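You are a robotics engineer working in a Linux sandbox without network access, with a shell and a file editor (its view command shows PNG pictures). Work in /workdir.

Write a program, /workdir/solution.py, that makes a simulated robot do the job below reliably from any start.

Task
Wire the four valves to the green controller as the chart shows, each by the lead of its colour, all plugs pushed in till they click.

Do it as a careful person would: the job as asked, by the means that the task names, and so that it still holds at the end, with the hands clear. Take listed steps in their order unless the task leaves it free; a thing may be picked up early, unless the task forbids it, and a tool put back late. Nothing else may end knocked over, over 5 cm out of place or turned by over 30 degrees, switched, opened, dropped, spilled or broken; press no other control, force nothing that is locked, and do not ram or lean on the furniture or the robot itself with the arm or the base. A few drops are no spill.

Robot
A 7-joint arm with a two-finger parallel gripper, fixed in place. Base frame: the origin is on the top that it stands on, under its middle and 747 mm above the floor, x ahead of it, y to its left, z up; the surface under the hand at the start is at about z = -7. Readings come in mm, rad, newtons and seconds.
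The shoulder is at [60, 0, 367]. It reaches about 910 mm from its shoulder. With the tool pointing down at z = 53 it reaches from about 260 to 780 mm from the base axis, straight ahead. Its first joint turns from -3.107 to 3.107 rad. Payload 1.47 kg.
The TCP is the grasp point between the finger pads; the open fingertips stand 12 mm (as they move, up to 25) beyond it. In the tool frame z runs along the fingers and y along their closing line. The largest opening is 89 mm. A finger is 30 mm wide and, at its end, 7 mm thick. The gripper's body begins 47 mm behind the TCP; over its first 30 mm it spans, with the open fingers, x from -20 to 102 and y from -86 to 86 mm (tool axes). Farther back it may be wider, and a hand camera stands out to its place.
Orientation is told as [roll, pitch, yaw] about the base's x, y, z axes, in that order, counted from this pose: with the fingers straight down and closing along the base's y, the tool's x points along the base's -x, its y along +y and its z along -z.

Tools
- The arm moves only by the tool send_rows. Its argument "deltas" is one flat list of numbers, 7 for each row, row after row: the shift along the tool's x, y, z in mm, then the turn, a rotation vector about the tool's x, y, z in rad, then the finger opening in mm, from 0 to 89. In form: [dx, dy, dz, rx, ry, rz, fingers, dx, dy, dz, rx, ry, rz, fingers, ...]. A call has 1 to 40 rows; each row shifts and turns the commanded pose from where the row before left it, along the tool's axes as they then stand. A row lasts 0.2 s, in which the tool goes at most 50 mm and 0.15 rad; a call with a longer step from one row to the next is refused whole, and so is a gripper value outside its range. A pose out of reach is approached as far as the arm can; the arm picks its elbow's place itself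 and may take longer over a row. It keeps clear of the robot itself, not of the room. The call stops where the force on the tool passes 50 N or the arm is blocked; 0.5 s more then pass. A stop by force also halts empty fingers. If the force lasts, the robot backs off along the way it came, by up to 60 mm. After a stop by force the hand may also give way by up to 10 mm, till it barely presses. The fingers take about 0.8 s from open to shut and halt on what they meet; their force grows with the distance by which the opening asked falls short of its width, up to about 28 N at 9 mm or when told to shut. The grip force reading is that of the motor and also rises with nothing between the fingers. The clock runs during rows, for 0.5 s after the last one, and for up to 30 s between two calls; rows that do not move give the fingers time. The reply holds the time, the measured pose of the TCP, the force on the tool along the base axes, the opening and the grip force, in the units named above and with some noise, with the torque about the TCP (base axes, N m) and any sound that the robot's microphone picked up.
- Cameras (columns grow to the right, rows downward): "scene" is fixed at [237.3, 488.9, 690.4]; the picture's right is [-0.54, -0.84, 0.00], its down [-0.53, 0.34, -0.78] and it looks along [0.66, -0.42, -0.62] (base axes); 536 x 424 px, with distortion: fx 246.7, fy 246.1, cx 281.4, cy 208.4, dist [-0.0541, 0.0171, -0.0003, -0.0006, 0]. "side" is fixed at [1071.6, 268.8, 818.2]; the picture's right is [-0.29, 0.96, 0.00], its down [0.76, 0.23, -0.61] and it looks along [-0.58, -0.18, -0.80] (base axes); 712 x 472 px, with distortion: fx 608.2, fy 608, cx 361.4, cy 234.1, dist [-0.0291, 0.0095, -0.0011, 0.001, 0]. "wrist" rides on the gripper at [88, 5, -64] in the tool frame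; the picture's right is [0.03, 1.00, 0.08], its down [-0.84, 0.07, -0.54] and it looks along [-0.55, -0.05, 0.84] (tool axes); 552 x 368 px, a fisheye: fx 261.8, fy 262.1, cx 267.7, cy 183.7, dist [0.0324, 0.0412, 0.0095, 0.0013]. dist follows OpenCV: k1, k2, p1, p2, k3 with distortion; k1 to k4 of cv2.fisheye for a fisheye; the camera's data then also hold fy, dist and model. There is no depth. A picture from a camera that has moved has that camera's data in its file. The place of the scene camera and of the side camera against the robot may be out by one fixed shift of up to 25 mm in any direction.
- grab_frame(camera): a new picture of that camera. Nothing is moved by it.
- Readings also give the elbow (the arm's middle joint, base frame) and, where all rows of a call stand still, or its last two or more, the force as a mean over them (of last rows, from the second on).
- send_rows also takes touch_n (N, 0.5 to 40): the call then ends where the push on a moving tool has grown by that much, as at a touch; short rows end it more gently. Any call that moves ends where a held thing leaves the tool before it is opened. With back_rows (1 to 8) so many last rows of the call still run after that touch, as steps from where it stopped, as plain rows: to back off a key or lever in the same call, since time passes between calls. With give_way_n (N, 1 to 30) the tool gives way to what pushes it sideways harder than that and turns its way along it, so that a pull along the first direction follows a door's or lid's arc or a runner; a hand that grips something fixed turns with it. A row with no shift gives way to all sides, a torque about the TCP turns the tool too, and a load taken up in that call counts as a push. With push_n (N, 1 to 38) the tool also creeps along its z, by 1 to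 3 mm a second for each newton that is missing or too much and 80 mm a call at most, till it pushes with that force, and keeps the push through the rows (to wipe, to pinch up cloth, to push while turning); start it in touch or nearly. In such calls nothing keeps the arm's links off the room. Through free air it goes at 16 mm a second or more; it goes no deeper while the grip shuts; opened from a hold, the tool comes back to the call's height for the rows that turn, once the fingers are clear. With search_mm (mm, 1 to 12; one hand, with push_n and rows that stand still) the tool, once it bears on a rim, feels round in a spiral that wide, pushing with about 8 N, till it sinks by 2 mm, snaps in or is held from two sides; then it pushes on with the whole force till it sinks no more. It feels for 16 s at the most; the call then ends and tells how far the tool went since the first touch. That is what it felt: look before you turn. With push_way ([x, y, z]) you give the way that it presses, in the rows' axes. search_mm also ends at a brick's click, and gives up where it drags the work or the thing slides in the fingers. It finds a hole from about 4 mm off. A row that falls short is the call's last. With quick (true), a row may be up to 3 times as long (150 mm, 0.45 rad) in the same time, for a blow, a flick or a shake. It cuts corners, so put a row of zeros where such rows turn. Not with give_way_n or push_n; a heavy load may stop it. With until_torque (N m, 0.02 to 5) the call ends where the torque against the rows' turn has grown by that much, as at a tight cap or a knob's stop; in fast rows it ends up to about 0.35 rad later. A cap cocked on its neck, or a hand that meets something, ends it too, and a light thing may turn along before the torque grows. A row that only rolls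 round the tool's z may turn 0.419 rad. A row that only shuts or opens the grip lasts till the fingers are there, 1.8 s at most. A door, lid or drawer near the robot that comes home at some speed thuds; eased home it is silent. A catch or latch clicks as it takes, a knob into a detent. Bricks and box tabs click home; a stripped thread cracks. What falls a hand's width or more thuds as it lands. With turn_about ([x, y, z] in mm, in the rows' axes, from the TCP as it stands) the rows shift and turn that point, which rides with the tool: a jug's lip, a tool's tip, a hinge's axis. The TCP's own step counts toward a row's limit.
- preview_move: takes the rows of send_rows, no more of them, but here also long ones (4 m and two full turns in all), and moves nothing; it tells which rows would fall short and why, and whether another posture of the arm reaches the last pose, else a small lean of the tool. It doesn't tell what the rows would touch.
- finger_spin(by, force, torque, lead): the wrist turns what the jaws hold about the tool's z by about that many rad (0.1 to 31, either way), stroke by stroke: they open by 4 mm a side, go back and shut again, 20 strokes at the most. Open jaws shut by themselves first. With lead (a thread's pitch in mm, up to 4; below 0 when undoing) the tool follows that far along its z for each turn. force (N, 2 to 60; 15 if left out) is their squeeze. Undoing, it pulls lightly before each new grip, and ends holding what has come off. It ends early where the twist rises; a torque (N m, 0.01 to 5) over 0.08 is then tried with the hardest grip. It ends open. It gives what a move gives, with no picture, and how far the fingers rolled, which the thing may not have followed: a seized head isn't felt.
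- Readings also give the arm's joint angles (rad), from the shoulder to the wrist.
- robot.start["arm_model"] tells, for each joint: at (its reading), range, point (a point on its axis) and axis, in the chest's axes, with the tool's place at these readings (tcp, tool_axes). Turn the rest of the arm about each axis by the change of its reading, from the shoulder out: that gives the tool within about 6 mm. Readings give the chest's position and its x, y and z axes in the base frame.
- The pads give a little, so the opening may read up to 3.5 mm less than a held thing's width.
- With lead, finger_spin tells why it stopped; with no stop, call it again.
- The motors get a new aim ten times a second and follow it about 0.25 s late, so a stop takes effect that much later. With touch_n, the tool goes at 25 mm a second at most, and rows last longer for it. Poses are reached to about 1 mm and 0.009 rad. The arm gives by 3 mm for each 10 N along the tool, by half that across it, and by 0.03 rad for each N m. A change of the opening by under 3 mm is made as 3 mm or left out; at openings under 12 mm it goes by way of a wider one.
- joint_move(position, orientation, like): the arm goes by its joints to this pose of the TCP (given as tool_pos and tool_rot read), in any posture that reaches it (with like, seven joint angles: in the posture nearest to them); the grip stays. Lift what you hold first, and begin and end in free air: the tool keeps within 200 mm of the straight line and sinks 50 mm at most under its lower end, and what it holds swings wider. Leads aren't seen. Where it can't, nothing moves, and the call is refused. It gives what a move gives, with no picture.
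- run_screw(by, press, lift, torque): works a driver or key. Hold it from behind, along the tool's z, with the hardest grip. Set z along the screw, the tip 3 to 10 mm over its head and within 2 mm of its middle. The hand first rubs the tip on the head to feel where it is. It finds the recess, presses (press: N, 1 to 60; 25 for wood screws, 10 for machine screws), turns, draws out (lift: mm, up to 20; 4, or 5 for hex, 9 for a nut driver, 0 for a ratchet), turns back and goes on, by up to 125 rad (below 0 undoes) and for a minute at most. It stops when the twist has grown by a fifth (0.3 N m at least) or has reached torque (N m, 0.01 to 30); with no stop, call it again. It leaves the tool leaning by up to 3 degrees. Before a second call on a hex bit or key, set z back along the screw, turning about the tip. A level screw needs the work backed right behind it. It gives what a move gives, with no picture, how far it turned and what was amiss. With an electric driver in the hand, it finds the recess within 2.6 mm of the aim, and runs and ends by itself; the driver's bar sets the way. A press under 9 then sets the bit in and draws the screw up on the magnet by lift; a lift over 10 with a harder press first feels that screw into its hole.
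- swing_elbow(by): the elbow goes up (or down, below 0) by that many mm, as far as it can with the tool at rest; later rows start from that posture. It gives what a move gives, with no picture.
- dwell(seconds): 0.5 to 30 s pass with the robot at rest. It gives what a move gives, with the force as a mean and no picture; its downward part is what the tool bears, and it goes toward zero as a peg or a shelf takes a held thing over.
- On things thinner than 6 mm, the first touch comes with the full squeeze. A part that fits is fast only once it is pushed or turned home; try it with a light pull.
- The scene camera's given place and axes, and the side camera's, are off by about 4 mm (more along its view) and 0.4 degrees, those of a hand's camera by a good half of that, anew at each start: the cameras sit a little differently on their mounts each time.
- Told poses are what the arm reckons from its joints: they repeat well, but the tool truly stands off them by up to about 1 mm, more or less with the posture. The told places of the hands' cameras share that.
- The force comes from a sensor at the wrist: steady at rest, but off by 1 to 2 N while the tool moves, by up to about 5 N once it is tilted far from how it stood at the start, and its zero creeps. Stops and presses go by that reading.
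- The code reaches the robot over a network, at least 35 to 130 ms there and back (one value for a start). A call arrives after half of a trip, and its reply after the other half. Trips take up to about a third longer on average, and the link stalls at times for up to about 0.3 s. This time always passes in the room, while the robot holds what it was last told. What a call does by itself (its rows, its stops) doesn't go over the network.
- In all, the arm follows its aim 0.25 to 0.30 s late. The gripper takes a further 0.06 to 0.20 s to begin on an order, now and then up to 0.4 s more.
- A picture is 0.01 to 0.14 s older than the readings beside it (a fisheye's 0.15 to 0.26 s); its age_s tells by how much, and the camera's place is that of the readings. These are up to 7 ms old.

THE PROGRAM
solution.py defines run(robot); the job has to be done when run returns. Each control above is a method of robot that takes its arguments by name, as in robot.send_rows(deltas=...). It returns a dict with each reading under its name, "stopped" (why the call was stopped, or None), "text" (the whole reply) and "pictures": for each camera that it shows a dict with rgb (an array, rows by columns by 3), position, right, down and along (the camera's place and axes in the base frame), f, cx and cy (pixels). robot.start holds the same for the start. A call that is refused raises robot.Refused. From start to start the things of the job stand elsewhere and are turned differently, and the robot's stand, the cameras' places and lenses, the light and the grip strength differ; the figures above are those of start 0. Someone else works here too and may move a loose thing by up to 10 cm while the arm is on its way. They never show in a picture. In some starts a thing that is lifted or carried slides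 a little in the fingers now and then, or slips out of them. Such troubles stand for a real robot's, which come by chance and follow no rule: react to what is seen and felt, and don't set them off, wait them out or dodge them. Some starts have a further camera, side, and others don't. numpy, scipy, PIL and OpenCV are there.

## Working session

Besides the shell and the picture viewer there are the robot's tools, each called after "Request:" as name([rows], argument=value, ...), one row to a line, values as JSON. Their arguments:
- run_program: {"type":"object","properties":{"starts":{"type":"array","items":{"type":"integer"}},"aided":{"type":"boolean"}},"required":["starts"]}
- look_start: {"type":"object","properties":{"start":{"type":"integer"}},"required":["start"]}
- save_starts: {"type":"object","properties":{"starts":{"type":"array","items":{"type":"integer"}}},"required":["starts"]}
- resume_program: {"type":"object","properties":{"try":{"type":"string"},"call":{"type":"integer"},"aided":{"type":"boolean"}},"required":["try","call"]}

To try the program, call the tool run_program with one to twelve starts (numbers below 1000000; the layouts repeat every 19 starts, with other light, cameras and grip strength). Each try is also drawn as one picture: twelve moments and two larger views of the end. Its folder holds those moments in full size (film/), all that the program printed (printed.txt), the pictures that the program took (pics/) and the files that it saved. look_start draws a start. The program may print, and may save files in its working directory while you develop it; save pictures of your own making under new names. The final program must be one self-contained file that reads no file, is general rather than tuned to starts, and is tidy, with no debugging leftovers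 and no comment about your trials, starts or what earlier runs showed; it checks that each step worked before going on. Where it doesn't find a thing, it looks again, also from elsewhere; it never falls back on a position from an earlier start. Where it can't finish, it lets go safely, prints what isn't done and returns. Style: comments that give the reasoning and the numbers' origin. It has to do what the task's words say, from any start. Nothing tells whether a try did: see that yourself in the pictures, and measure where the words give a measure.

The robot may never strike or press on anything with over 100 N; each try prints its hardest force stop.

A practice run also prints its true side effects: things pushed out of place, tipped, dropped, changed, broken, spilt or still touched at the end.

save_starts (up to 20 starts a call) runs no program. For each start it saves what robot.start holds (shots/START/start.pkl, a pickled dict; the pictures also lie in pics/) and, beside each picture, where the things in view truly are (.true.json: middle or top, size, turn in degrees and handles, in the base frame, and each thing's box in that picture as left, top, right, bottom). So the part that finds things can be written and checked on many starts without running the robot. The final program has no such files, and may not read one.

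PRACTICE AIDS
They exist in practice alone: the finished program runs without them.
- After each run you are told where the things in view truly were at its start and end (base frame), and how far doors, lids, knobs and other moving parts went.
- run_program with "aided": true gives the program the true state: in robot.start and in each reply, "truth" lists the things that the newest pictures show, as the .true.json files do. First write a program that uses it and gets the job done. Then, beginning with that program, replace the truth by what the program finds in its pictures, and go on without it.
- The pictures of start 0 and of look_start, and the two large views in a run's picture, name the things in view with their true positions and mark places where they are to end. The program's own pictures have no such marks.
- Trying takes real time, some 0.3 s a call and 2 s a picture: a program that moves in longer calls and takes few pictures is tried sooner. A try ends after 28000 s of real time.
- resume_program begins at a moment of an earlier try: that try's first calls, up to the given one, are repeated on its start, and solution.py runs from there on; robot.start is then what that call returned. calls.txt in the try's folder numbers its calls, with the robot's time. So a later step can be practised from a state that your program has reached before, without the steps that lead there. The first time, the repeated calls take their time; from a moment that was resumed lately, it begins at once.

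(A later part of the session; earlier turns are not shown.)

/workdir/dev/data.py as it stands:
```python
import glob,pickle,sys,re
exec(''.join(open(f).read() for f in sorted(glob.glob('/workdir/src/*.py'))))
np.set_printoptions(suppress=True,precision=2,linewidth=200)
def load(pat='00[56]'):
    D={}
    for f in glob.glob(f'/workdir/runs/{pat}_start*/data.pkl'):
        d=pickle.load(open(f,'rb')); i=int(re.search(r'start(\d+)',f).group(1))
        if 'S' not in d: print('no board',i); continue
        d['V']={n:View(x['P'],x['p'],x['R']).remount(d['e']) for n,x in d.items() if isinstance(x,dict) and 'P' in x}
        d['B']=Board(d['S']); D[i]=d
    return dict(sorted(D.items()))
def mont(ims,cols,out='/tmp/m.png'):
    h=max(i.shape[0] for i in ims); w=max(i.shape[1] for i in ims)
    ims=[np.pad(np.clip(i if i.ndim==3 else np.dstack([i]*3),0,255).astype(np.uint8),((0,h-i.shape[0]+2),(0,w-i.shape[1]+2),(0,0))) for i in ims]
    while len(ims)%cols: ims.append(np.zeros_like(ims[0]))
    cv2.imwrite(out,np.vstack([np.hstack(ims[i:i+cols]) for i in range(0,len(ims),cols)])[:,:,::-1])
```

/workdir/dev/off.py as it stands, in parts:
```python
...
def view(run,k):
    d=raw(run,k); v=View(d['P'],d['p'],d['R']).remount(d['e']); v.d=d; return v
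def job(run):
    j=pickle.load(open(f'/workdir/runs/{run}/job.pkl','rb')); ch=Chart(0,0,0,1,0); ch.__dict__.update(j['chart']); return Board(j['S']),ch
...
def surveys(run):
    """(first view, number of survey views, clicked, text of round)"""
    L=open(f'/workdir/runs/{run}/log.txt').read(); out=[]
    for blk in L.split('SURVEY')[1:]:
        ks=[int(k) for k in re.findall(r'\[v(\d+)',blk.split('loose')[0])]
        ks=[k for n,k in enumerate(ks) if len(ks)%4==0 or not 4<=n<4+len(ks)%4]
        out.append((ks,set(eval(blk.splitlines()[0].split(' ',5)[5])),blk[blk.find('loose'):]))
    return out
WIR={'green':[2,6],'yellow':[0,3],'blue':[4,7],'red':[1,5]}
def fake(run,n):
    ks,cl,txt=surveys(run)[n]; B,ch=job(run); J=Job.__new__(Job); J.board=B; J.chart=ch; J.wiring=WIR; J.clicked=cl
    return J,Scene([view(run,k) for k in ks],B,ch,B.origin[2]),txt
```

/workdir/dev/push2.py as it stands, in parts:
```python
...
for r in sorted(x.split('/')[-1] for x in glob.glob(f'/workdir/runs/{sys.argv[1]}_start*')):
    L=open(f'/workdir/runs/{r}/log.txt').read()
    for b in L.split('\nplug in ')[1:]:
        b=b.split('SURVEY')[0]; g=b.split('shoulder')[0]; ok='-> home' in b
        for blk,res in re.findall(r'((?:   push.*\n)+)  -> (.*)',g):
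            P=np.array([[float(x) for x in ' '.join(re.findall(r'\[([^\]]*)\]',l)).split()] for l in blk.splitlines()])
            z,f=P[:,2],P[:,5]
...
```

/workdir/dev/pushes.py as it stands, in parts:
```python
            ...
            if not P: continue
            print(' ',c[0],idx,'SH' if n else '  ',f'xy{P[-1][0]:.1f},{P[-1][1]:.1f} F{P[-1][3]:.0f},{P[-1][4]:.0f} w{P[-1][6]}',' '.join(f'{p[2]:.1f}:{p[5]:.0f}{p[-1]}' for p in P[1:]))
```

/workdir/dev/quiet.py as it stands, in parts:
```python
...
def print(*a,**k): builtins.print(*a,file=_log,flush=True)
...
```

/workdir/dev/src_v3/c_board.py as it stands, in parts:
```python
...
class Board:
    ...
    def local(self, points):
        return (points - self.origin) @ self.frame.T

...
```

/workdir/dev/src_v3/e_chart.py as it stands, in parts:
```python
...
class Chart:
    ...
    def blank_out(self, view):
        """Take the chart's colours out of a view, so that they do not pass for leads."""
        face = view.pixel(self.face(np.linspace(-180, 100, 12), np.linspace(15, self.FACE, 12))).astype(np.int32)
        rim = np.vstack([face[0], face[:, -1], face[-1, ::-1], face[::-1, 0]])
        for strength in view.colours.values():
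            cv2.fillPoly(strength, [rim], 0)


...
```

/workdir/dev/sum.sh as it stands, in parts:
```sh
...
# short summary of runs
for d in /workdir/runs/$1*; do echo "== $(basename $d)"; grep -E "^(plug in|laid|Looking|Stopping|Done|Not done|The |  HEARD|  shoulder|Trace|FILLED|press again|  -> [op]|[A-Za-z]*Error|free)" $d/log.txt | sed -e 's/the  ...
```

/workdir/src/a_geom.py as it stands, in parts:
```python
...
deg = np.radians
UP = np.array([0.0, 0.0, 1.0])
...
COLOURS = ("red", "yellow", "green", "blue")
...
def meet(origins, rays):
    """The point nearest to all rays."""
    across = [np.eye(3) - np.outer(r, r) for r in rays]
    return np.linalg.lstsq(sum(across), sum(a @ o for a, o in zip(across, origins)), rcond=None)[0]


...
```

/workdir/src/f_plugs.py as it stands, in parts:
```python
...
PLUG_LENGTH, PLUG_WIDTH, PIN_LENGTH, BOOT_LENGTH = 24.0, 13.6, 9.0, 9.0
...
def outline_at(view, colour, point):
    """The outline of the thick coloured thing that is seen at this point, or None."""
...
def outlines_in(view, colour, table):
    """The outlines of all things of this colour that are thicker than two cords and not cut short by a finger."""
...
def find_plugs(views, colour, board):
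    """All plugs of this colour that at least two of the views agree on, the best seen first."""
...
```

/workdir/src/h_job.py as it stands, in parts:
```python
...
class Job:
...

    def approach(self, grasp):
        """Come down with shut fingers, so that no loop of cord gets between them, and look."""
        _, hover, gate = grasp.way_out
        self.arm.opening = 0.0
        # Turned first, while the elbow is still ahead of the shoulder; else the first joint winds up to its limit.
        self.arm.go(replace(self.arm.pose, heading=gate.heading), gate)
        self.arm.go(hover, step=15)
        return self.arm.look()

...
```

```bash
cd /workdir/dev && grep FILLED ../runs/014_start23/log.txt | uniq -c; cat > x.py <<'EOF'
from off import *
for r in ['014_start31','014_start32','014_start30','014_start48']:
    L=open(f'/workdir/runs/{r}/log.txt').read()
    for b in L.split('\nplug in ')[1:]:
        b=b.split('SURVEY')[0]
        if 'rim' not in b: continue
        print(r,re.sub(' +',' ','\n'.join(l for l in b.splitlines() if 'push' not in l and '->' not in l and 'approach' not in l and 'shoulder' not in l)))
        for blk,res in re.findall(r'((?:   push.*\n)+)  -> (.*)',b.split('shoulder')[0]):
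            P=np.array([[float(x) for x in ' '.join(re.findall(r'\[([^\]]*)\]',l)).split()] for l in blk.splitlines()]); P=P[P[:,5]>1]
            print('    ',' '.join(f'{p[2]:.1f}:{p[5]:.0f}' for p in P),P[-1,3:5])
EOF
python3 x.py
```

```text
     25 FILLED [0, 1, 2, 3, 5, 6, 7]
014_start31 red 1 [284. 37. 3.] [289. 35. -4.] [159. 57.] 26 -1
 [v50 call 307]
 closed [289. 36. -5.] [161. 57.] 26 -1 0.0 14.4
 [v51 call 316] true red plug [-4.4 -0.4 27.2] tilt 76
 in hand [-1.21 0. -1.87] 14.4 centre [-4.87 0. 29.02]
 [v52 call 322] true red plug [-4.3 0. 26.6] tilt 13
 in hand [-0.26 0. -0.4 ] 14.4 centre [-5.13 0. 28.62]
Looking again: the pin does not go into the socket.
     6.3:1 5.7:4 5.6:7 5.5:13 [-1.45  0.27]
     7.5:1 7.3:6 7.3:10 7.2:13 [ 0.   -0.39]
     7.5:6 7.4:10 7.4:12 [-1.77  0.39]
     6.9:5 6.8:10 6.8:13 [-3.23  0.4 ]
     8.2:4 8.1:7 8.1:10 [-2.35 -1.66]
     7.8:2 7.7:7 7.7:10 [-2.13 -0.88]
     7.7:2 6.8:3 6.1:6 6.0:10 5.6:16 [-1.12 -0.2 ]
     8.0:7 8.0:10 8.0:16 [-2.72 -1.39]
     8.2:3 8.1:7 8.0:14 [-2.57 -1.85]
014_start31 red 1 [290. 33. 3.] [293. 24. -5.] [111. 50.] 26 -1
 [v57 call 426]
 closed [294. 25. -5.] [117. 50.] 26 -1 -0.1 14.8
 [v58 call 435] true red plug [-1.3 -0.5 28.7] tilt 75
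 in hand [-0.15 0. -0.18] 14.8 centre [-1.23 0. 31.52]
 [v59 call 441] true red plug [-1.5 -0.5 29.3] tilt 14
 in hand [0.17 0. 0.21] 14.8 centre [-1.05 0. 31.73]
Looking again: the plug did not click.
     5.1:2 4.9:5 4.7:9 4.5:15 [-2.69 -0.6 ]
     6.5:2 5.5:4 5.0:6 5.0:9 4.7:13 [-1.35 -0.14]
     6.7:5 6.5:9 6.3:11 [-1.77 -0.92]
     6.2:1 6.0:6 5.9:9 4.6:12 4.0:13 2.4:13 1.5:14 0.1:14 -1.4:14 -2.9:13 [-0.86  5.77]
014_start32 green 2 [257. -24. 10.] [262. -24. 3.] [185. 57.] 26 -1
 [v48 call 278]
 closed [264. -25. 3.] [186. 57.] 26 -1 -3.3 14.4
 [v49 call 287] true green plug [-3.7 0.3 30.8] tilt 90
 in hand [-0.56 0. -0.97] 14.4 centre [-2.56 0. 27.26]
 [v50 call 293] true green plug [-5.5 -0.5 33. ] tilt 4
 in hand [0.06 0. 0.11] 14.4 centre [-2.49 0. 27.37]
Looking again: the pin does not go into the socket.
     12.0:3 12.0:8 11.9:10 [-2.36 -0.31]
     11.8:2 11.7:8 11.6:11 [-3.06 -0.34]
     10.9:6 10.8:9 10.7:13 [-2.11  0.79]
     9.7:3 9.5:8 9.5:10 [-1.87  0.63]
     9.8:1 9.6:5 9.5:9 9.1:12 [-2.52 -0.6 ]
     11.7:2 11.6:7 11.6:10 11.5:14 [-2.41  0.26]
     11.7:3 11.7:8 11.6:11 [-3.4  -0.46]
     12.0:2 12.0:8 12.0:10 [-2.3  -0.24]
     12.0:3 11.9:8 11.9:10 [-2.48 -0.21]
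014_start32 green 2 [288. -55. 7.] [294. -55. -1.] [174. 57.] 26 -1
 [v60 call 416]
 closed [295. -55. -1.] [180. 57.] 26 -1 -0.2 14.4
 [v61 call 425] true green plug [-1.7 -0.3 28.7] tilt 73
 in hand [-0.48 0. -0.73] 14.4 centre [-4. 0. 30.07]
 [v62 call 431] true green plug [-4.1 -1.2 30.4] tilt 17
 in hand [-0.07 0. -0.1 ] 14.4 centre [-4.07 0. 29.97]
Looking again: the pin does not go into the socket.
     8.8:1 8.7:6 8.7:8 8.6:13 [-1.76  0.49]
     8.6:5 8.5:8 7.9:12 [-3.05  0.46]
     7.3:2 7.2:6 7.1:9 6.5:11 [-2.28  0.82]
     5.3:4 5.1:8 4.6:10 4.4:11 4.3:17 [-3.45  1.15]
     7.8:3 7.8:6 7.7:11 [-3.54 -0.72]
     7.1:5 7.0:8 6.7:10 [-2.21  0.33]
     6.7:5 6.6:9 6.1:11 [-2.42  0.38]
     6.9:3 6.9:5 6.7:10 [-2.    0.18]
     6.9:4 6.9:8 6.8:11 [-2.06  0.21]
014_start32 red 5 [613. -78. 7.] [606. -78. -0.] [ 0. 57.] 26 1
 [v135 call 973]
 closed [609. -76. -0.] [-1. 57.] 26 1 -0.2 14.4
 [v136 call 982] true red plug [-3.6 1.2 26.8] tilt 78
 in hand [-0.61 0. -0.94] 14.4 centre [-4.56 0. 29.07]
 [v137 call 988] true red plug [-4.6 -0.2 28.2] tilt 11
 in hand [-0.2 0. -0.31] 14.4 centre [-4.76 0. 28.75]
Looking again: the pin does not go into the socket.
     7.0:2 6.4:4 5.9:6 5.8:10 5.8:11 [-3.01  0.44]
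     8.2:4 7.1:5 6.1:6 6.1:8 6.1:10 6.0:14 5.9:17 5.9:20 [-4.66 -0.2 ]
     8.2:2 8.2:5 8.1:9 8.2:11 [-3.51  0.88]
     7.8:3 7.8:5 7.7:7 7.7:11 [-2.68  0.45]
     8.2:3 7.9:7 8.0:8 7.9:12 [-4.15 -0.41]
     8.4:4 8.4:7 8.4:10 8.3:12 [-3.02 -1.01]
     8.0:2 7.2:3 6.4:4 6.1:8 5.9:11 [-1.83 -1.05]
     8.6:5 8.6:7 8.5:11 [-3.59 -1.29]
     8.5:4 8.4:6 8.4:8 8.3:12 [-4.35 -0.44]
014_start30 yellow 3 [796. -58. 5.] [789. -58. -2.] [ 3. 57.] 21 1
 [v54 call 247]
 closed [789. -59. -2.] [ 2. 57.] 21 1 -0.1 13.6
 [v55 call 256] true yellow plug [-4.4 0.2 30.7] tilt 89
 in hand [-0.15 0. -0.24] 13.6 centre [-4.24 0. 30.72]
 [v56 call 262] true yellow plug [-2.8 -0.3 30.1] tilt 10
 in hand [-0.29 0. -0.45] 13.6 centre [-4.53 0. 30.27]
     9.0:5 9.0:8 9.0:11 [-1.66 -1.44]
     8.3:2 7.7:4 6.9:7 6.7:8 5.8:10 5.6:11 4.7:14 4.4:16 1.8:13 0.7:13 [-1.27  0.01]
014_start48 red 5 [ 709. -103. -0.] [ 700. -100. -7.] [-18. 50.] 26 1
 [v26 call 132]
 closed [ 700. -100. -7.] [-19. 50.] 26 1 0.1 13.7
 [v27 call 141] true red plug [-0.7 0.2 32.1] tilt 90
 in hand [0.26 0. 0.31] 13.7 centre [-0.99 0. 32.28]
 [v28 call 147] true red plug [-0.4 -0.2 31.8] tilt 6
 in hand [-0.39 0. -0.45] 13.7 centre [-1.38 0. 31.83]
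     8.6:5 8.5:7 8.5:11 [-2.71 -0.26]
     8.3:2 7.4:4 6.7:6 6.6:7 5.7:9 5.5:11 4.7:14 4.6:15 3.8:18 3.6:19 -0.0:14 -0.1:19 [-1.37 -0.35]
```

```bash
cd /workdir/dev && cat > picks.py <<'EOF'
from off import *
import multiprocessing as mp
def near(v,c,p):
    T=[t for t in v.d['truth'] if t['name']==c+' plug']
    t=min(T,key=lambda t:np.linalg.norm(np.array(t['centre'])-p),default=None)
    return t if t and np.linalg.norm(np.array(t['centre'])-p)<45 else None
def one(r):
    B,ch=job(r); out=[]
    for n,(ks,cl,txt) in enumerate(surveys(r)):
        m=re.search(r'plug in (\w+) (\d) \[([^\]]*)\]',txt)
        if not m: continue
        c=m.group(1); p=np.array(m.group(3).split(),float); vs=[int(k) for k in re.findall(r'\[v(\d+)',txt[m.end():])][:3]
        if txt.count('in hand')<2: continue
        V=[view(r,k) for k in ks]
        for v in V: ch.blank_out(v)
        P=min(find_plugs(V,c,B),key=lambda q:np.linalg.norm(q.middle-p),default=None)
        H=[view(r,k) for k in vs]; T=[near(H[0],c,p)]+[near(h,c,h.tcp) for h in H[1:]]
        if P is None or np.linalg.norm(P.middle-p)>12 or None in T: continue
        out.append(dict(r=r,n=n,c=c,i=int(m.group(2)),ks=ks,vs=vs,mid=P.middle,way=P.way,T=T,table=B.origin[2],rad=PLUG_WIDTH*B.scale/2,rim=txt.count('rim'),teth=any(i in cl for i in WIR[c])))
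    return out
if __name__=='__main__':
    R=sorted(x.split('/')[-1] for x in glob.glob(f'/workdir/runs/{sys.argv[1]}_start*'))
    O=sum(mp.Pool(2).map(one,R,1),[]); pickle.dump(O,open('/tmp/picks.pkl','wb')); print(len(O))
    for o in O:
        t=[x['tilt'] for x in o['T']]
        if abs(t[0]-90)>2 or abs(t[1]-t[0])>3 or t[2]>5:
            print(o['r'][9:],o['c'][0],o['i'],'teth' if o['teth'] else '',t,'seen pitch',round(np.degrees(np.arcsin(o['way'][2]))),'raised',round(o['mid'][2]-o['table']-o['rad'],1),'rim',o['rim'])
    Fl=[o for o in O if abs(o['T'][0]['tilt']-90)<=2]
    print(np.percentile([(np.degrees(np.arcsin(o['way'][2])),o['mid'][2]-o['table']-o['rad']) for o in Fl],[0,5,25,50,75,95,100],axis=0).T)
EOF
python3 picks.py '01[134]'
```

```text
162
1 b 7 teth [95, 95, 5] seen pitch 6 raised 2.0 rim 2
2 r 5  [90, 90, 6] seen pitch 2 raised 1.6 rim 0
5 b 7 teth [97, 96, 8] seen pitch 5 raised 2.5 rim 2
6 r 5  [85, 85, 4] seen pitch -3 raised 1.6 rim 0
22 y 0 teth [86, 85, 4] seen pitch -2 raised 0.2 rim 0
27 g 6 teth [93, 94, 7] seen pitch -2 raised 5.4 rim 0
37 b 4  [90, 95, 5] seen pitch 0 raised 2.3 rim 0
37 r 5  [90, 94, 5] seen pitch -1 raised -1.1 rim 1
37 r 1 teth [66, 71, 19] seen pitch -20 raised 4.0 rim 3
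37 r 1 teth [69, 75, 11] seen pitch -19 raised 3.2 rim 0
30 y 3  [90, 89, 10] seen pitch 1 raised -0.1 rim 1
31 r 1 teth [75, 76, 13] seen pitch -12 raised 1.9 rim 9
31 r 1 teth [75, 75, 14] seen pitch -10 raised 2.5 rim 3
32 g 2  [73, 73, 17] seen pitch -14 raised 2.9 rim 9
32 r 5 teth [79, 78, 11] seen pitch -9 raised 2.2 rim 9
32 r 5 teth [85, 85, 5] seen pitch -4 raised 1.1 rim 0
32 b 4  [58, 82, 8] seen pitch -26 raised 3.6 rim 0
36 r 5 teth [85, 85, 5] seen pitch 0 raised 1.4 rim 0
48 r 5  [90, 90, 6] seen pitch 0 raised 1.0 rim 1
56 b 4  [90, 90, 6] seen pitch 1 raised 0.8 rim 0
[[-3.77 -2.11 -0.4   0.53  1.59  3.05  5.23]
 [-2.3  -0.55  0.27  0.8   1.38  2.21  4.68]]
```

```bash
cd /workdir/dev && python3 off.py 4 0.75 014_start23:-3,-2,-1,0 014_start31:-3,-2,-1,0; tail -8 ../runs/014_start31/log.txt | cut -c1-150
```

```text
    [v292 call 1496]
    [v293 call 1499]
    [v294 call 1502]
    [v295 call 1505]
  loose {'r': [], 'y': [], 'g': [], 'b': []}
lay? red 0 False
The red lead can't be taken as it lies.
Not done: these leads are not plugged in at both ends: red.
```

View /tmp/m.png

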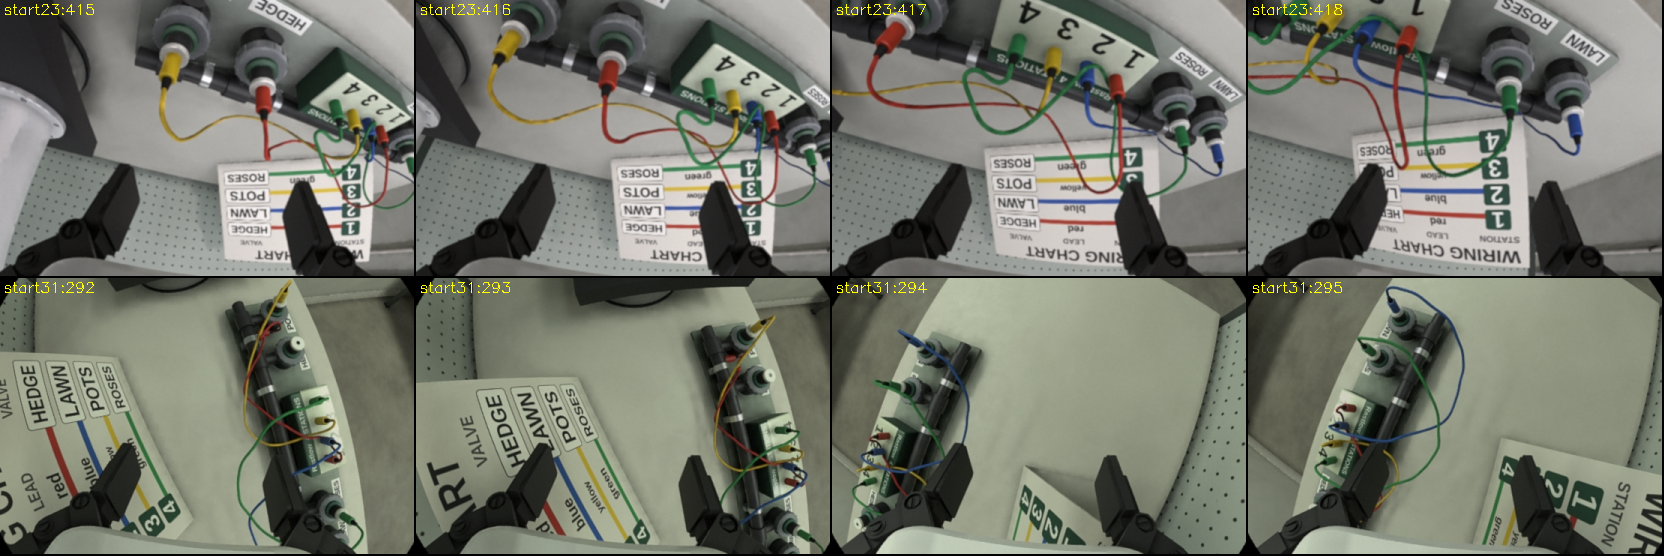

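```bash
cd /workdir/dev && cat > plot.py <<'EOF'
from off import *
COL=dict(red=(255,60,60),yellow=(255,220,0),green=(0,220,80),blue=(80,140,255))
def plot(sc,extra=(),s=.62):
    B=sc.board; im=np.zeros((int(640*s),int(840*s),3),np.uint8)
    top=lambda l:(int((l[0]+420)*s),int((80-l[1])*s)); side=lambda l:(int((l[0]+420)*s),int((630-l[2])*s))
    for lo,hi in B.PARTS*B.scale:
        for f in (top,side): cv2.rectangle(im,f(lo),f(hi),(90,90,90))
    ch=sc.chart; cv2.line(im,top(B.local(ch.foot-ch.right*200*ch.scale)),top(B.local(ch.foot+ch.right*200*ch.scale)),(200,200,200))
    for c in COLOURS:
        for l in B.local(sc.cords[c]):
            for f in (top,side): cv2.circle(im,f(l),0,COL[c])
        for p in sc.loose[c]: cv2.arrowedLine(im,top(B.local(p.middle-12*p.way)),top(B.local(p.middle+21*p.way)),COL[c],2,tipLength=.4)
    for p in extra:
        for f in (top,side): cv2.circle(im,f(B.local(p)),3,(255,255,255))
    return im
if __name__=='__main__':
    ims=[]
    for a in sys.argv[2:]:
        r,ns=a.split(':')
        for n in ns.split(','):
            J,sc,txt=fake(r,int(n)); m=re.search(r'approach \[([^\]]*)\]',txt)
            im=plot(sc,[np.array(m.group(1).split(),float)] if m else []); cv2.putText(im,f'{r[9:]}:{n}',(3,12),0,.4,(255,255,255)); ims.append(im)
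    mont(ims,int(sys.argv[1]))
EOF
python3 - <<'EOF'
from off import *
for n,(ks,cl,txt) in enumerate(surveys('014_start32')):
    if n>=8:
        g=re.search(r"'g': \[[^\]]*\]",txt); m=re.search(r'closed (.*)',txt); l=re.findall(r'lay\? (\w+) (\d+)',txt); o=re.search(r'laid out (.*)|plug in \w+ \d',txt)
        print(re.sub(' +',' ',f"{n} {g and g.group(0)[4:]} {l[-1:]} {m and m.group(1)} {o and o.group(0)}").replace('. ',' ').replace("'",''))
EOF
python3 plot.py 3 014_start31:8,20 014_start32:24,28,32,36
```

```text
8 [(816, -59, 7, -23), (288, -55, 7, 174)] [] [295 -55 -1.] [180 57.] 26 -1 -0.2 14.4 plug in green 2
9 [(823, -56, 6, -8), (286, -70, 6, 141)] [(green, 18)] [818 -53 -1.] [-9 57.] 26 1 0.2 14.4 plug in green 6
10 [(283, -71, 6, 135)] [(green, 18)] [413 -61 -1.] [195 25.] 16 -1 0.4 2.4 laid out [504 -55 200.]
11 [(380, -47, 7, 133)] [(green, 6)] [455 -57 1.] [184 25.] 16 -1 -1.9 3.1 laid out [406 -53 200.]
12 [(345, -27, 7, 113)] [(green, 18)] [400 -54 -1.] [179 0.] 16 -1 0.4 2.9 laid out [480 -75 200.]
13 [(428, -44, 7, 104)] [(green, 19)] [463 -77 1.] [195 50.] 16 -1 -2.4 3.1 laid out [382 -52 200.]
14 [(374, -7, 7, 57)] [(red, 17)] [244 -92 -1.] [180 25.] 16 -1 0.4 1.9 laid out [423 -93 200.]
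15 [(372, -8, 7, 47), (367, -17, 7, -157)] [] [299 -83 -1.] [176 57.] 26 -1 -0.6 14.4 plug in red 1
16 [(369, -1, 7, 50)] [(red, 16)] [364 -58 18.] [ 2 25.] 26 1 -2.3 2.9 laid out [424 -53 200.]
17 [(367, 0, 7, 55)] [(red, 6)] [ 522 -104 -1.] [47 0.] 16 1 0.2 3.1 laid out [622 -59 199.]
18 [(363, -2, 7, -177)] [(green, 22)] [386 -56 -1.] [159 50.] 16 -1 -0.1 2.9 laid out [455 -74 200.]
19 [(393, -51, 7, 107)] [(green, 16)] [431 -81 -0.] [202 0.] 16 -1 0.1 2.9 laid out [465 -95 199.]
20 [(442, -53, 7, 80)] [(red, 18)] [561 -92 -1.] [-10 25.] 16 1 0.2 2.9 laid out [501 -35 200.]
21 [(441, -54, 7, 79)] [] [609 -76 -0.] [-1 57.] 26 1 -0.2 14.4 plug in red 5
22 [(438, -59, 7, 87)] [(red, 18)] [552 -96 -1.] [10 25.] 16 1 0.3 3.1 laid out [572 -57 200.]
23 [(439, -54, 7, 75)] [] [617 -72 -0.] [ 9 50.] 26 1 -0.3 14.4 plug in red 5
24 [(439, -54, 7, 74)] [(green, 6)] [457 -99 0.] [170 0.] 16 -1 -0.1 2.9 laid out [466 -74 200.]
25 [(443, -34, 7, 80)] [(green, 6)] [465 -78 -0.] [171 0.] 16 -1 0.2 2.9 laid out [387 -71 200.]
26 [(372, -32, 7, 66)] [(green, 17)] [385 -76 1.] [171 0.] 16 -1 -1.0 2.9 laid out [387 -73 200.]
27 [(370, -32, 7, 70)] [(green, 17)] [385 -75 2.] [172 0.] 16 -1 -1.5 2.9 laid out [467 -75 200.]
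28 [(449, -31, 7, 71)] [(blue, 18)] [179 -83 -0.] [205 50.] 16 -1 0.0 2.9 laid out [345 -54 200.]
29 [(447, -37, 7, 71)] [(blue, 19)] [404 -98 -0.] [-15 0.] 16 1 0.2 2.9 laid out [662 -80 200.]
30 [(450, -48, 7, 69)] [(blue, 18)] [ 702 -131 -0.] [37 0.] 16 1 -0.1 3.1 laid out [678 -58 199.]
31 [(450, -48, 7, 69)] [(blue, 18)] [733 -86 2.] [27 25.] 16 1 -3.1 3.1 laid out [675 -78 200.]
32 [(450, -48, 7, 69)] [(green, 17)] [449 -92 -0.] [130 25.] 16 -1 0.0 2.9 laid out [444 -54 200.]
33 [(415, -27, 12, 122)] [(green, 17)] [438 -62 -0.] [150 0.] 16 -1 0.4 2.9 laid out [ 450 -114 200.]
34 [(396, -110, 7, 150)] [(green, 19)] [ 427 -127 -0.] [153 0.] 16 1 0.2 2.9 laid out [359 -91 200.]
35 [(317, -90, 7, 158)] [(green, 18)] [ 364 -103 -0.] [176 0.] 16 -1 0.6 2.9 laid out [615 -58 200.]
36 [(649, -59, 7, -15)] [(blue, 17)] [585 -35 -0.] [-74 0.] 16 1 -0.1 3.1 laid out [356 -51 200.]
37 [(293, -18, 7, 137)] [(blue, 11)] [375 -47 42.] [135 0.] 26 -1 -2.9 2.9 laid out [347 -91 200.]
38 [(300, -8, 7, 131)] [(blue, 16)] [516 -71 -0.] [112 25.] 16 -1 -0.2 2.9 laid out [406 -32 200.]
39 [(300, -8, 7, 131)] [(blue, 19)] [412 -48 -0.] [187 25.] 16 -1 0.0 2.9 laid out [334 -94 199.]
40 [(300, -8, 7, 129)] [] [309 -19 -0.] [128 43.] 26 -1 -0.0 14.4 plug in green 2
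41 [] [] [290 -84 -0.] [202 57.] 26 -1 -0.3 14.4 plug in blue 4
42 [] [(blue, 6)] [598 -25 -1.] [-46 0.] 16 1 0.0 3.1 laid out [575 -77 200.]
43 [] [] [618 -78 -1.] [ 0 57.] 26 1 -0.2 14.9 plug in blue 7
```

View /tmp/m.png

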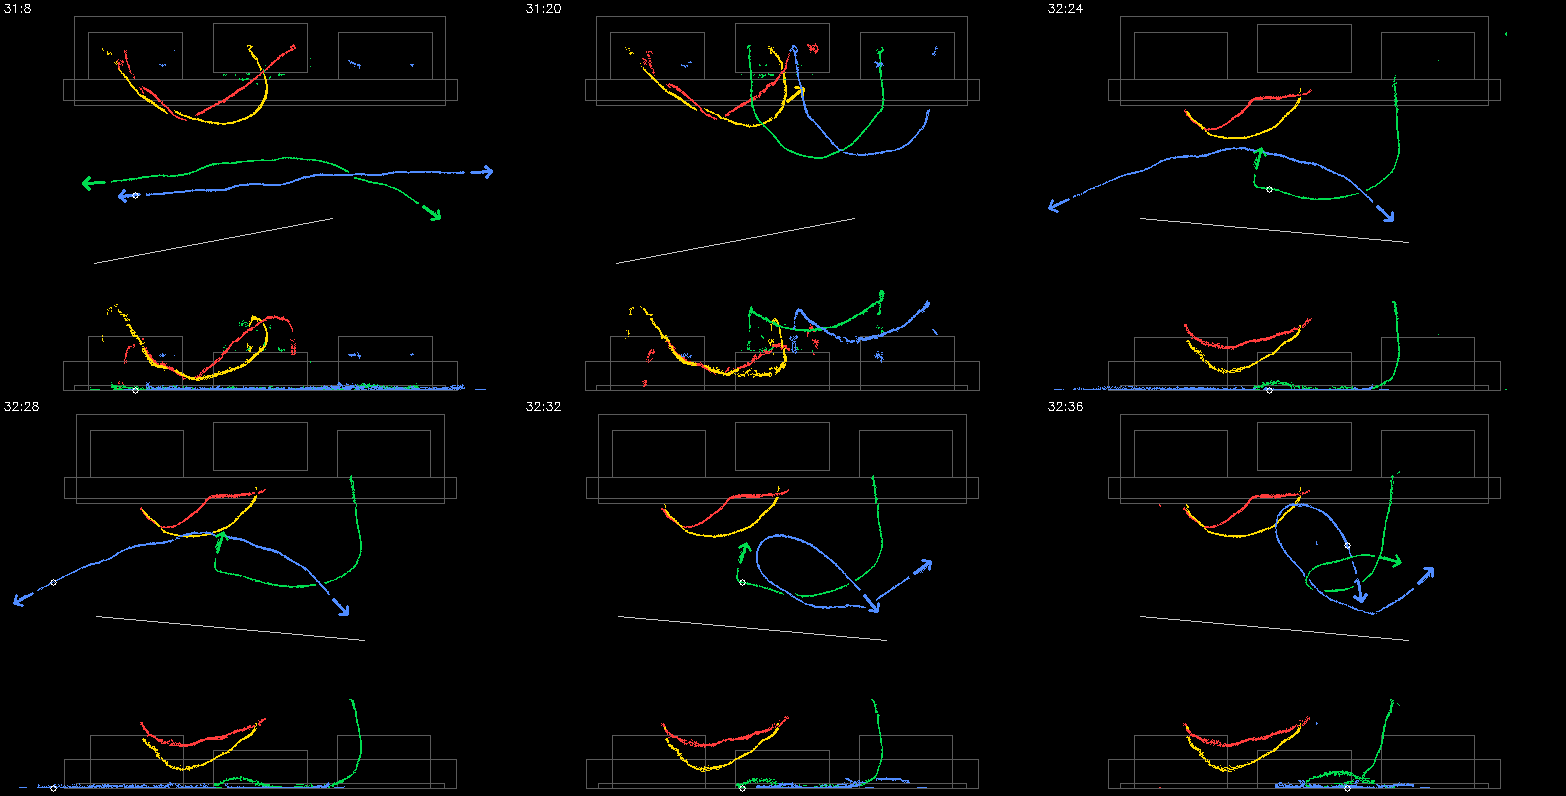

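```bash
cd /workdir/dev && cat > x.py <<'EOF'
from off import *
import multiprocessing as mp
O=pickle.load(open('/tmp/picks.pkl','rb'))
def one(o):
    B,ch=job(o['r']); V=[view(o['r'],k) for k in o['ks']]; out=[]
    for v in V:
        ch.blank_out(v)
        for x in outlines_in(v,o['c'],o['table']):
            far=np.linalg.norm(o['mid']-v.origin)
            if np.linalg.norm(v.origin+far*x.ray-o['mid'])<3.5: out.append((v.origin,x.ray,x.way,x.length*far,x.width*far))
    h=view(o['r'],o['vs'][0]); x=outline_at(h,o['c'],o['mid']); far=np.linalg.norm(o['mid']-h.origin)
    o['out']=out; o['hov']=(h.origin,x.ray,x.way,x.length*far,x.width*far); return o
O=mp.Pool(2).map(one,O); pickle.dump(O,open('/tmp/picks2.pkl','wb'))
EOF
python3 x.py; cat > x.py <<'EOF'
from off import *
O=[o for o in pickle.load(open('/tmp/picks2.pkl','rb')) if len(o['out'])>1]
tr=np.array([o['T'][0]['tilt']-90 for o in O]); big=np.abs(tr)>3
for hov in (0,1):
  for pr in (.15,.08,.03):
    e=[]
    for o in O:
        L=o['out']+[o['hov']]*hov
        w=np.linalg.svd(np.array([np.cross(r,w)*(l/d-1) for _,r,w,l,d in L]+[pr*UP]))[2][2]; w*=np.sign(w@o['way']); e.append(np.degrees(np.arcsin(w[2])))
    e=np.array(e); print(hov,pr,'flat',np.percentile((e-tr)[~big],[0,5,50,95,100]),'big',(e-tr)[big].round().astype(int))
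  z=np.array([meet(*zip(*[x[:2] for x in o['out']+[o['hov']]*hov]))[2]-(o['T'][0]['centre'][2]-4.6*np.sin(deg(t))) for o,t in zip(O,tr)])
  print('z',np.percentile(z,[0,1,5,50,95,99,100]))
print(tr[big])
EOF
python3 x.py; for r in 013_start27 014_start30; do grep -B1 "left the tool" ../runs/$r/trace.txt | cut -c1-60; done
```

```text
0 0.15 flat [-5.22 -2.14  0.55  3.1   5.23] big [ 1 -2  2  2  4  2  3  5  3  2  1  6  5]
0 0.08 flat [-9.09 -2.67  0.62  3.45  5.55] big [ 1 -1  2  2  3  1  3  5  2  1  0  0  4]
0 0.03 flat [-17.37  -3.27   0.66   3.61   5.67] big [ 2 -1  2  1  3  1  2  5  1  0  0 -3  4]
z [-4.95 -2.71 -1.8   0.55  2.36  3.46  4.42]
1 0.15 flat [-7.84 -2.53  0.24  2.53  4.03] big [ 0 -1  3  1  4  2  3  3  2  3  1  3  2]
1 0.08 flat [-10.77  -2.83   0.28   2.78   4.25] big [ 1  0  3  1  3  1  3  3  1  2  1 -2  2]
1 0.03 flat [-12.75  -2.93   0.29   2.87   4.82] big [ 1  0  2  0  3  1  3  3  1  1  1 -4  2]
z [-4.75 -3.02 -1.85  0.71  2.32  3.32  5.11]
[  5   7  -5  -4 -24 -21 -15 -15 -17 -11  -5 -32  -5]
272 504.0 [ 743.8 -113.4   42.3] [-27.  57.] F [-0.82  1.07 
273 506.0 [ 732.9 -135.7   64.3] [-27.  57.] F [-0.9  1.1 -1
800 preview every row is in reach
801 1403.9 [ 349.4 -155.3  103. ] [175.  44.] F [-1.3  0.8 -
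```

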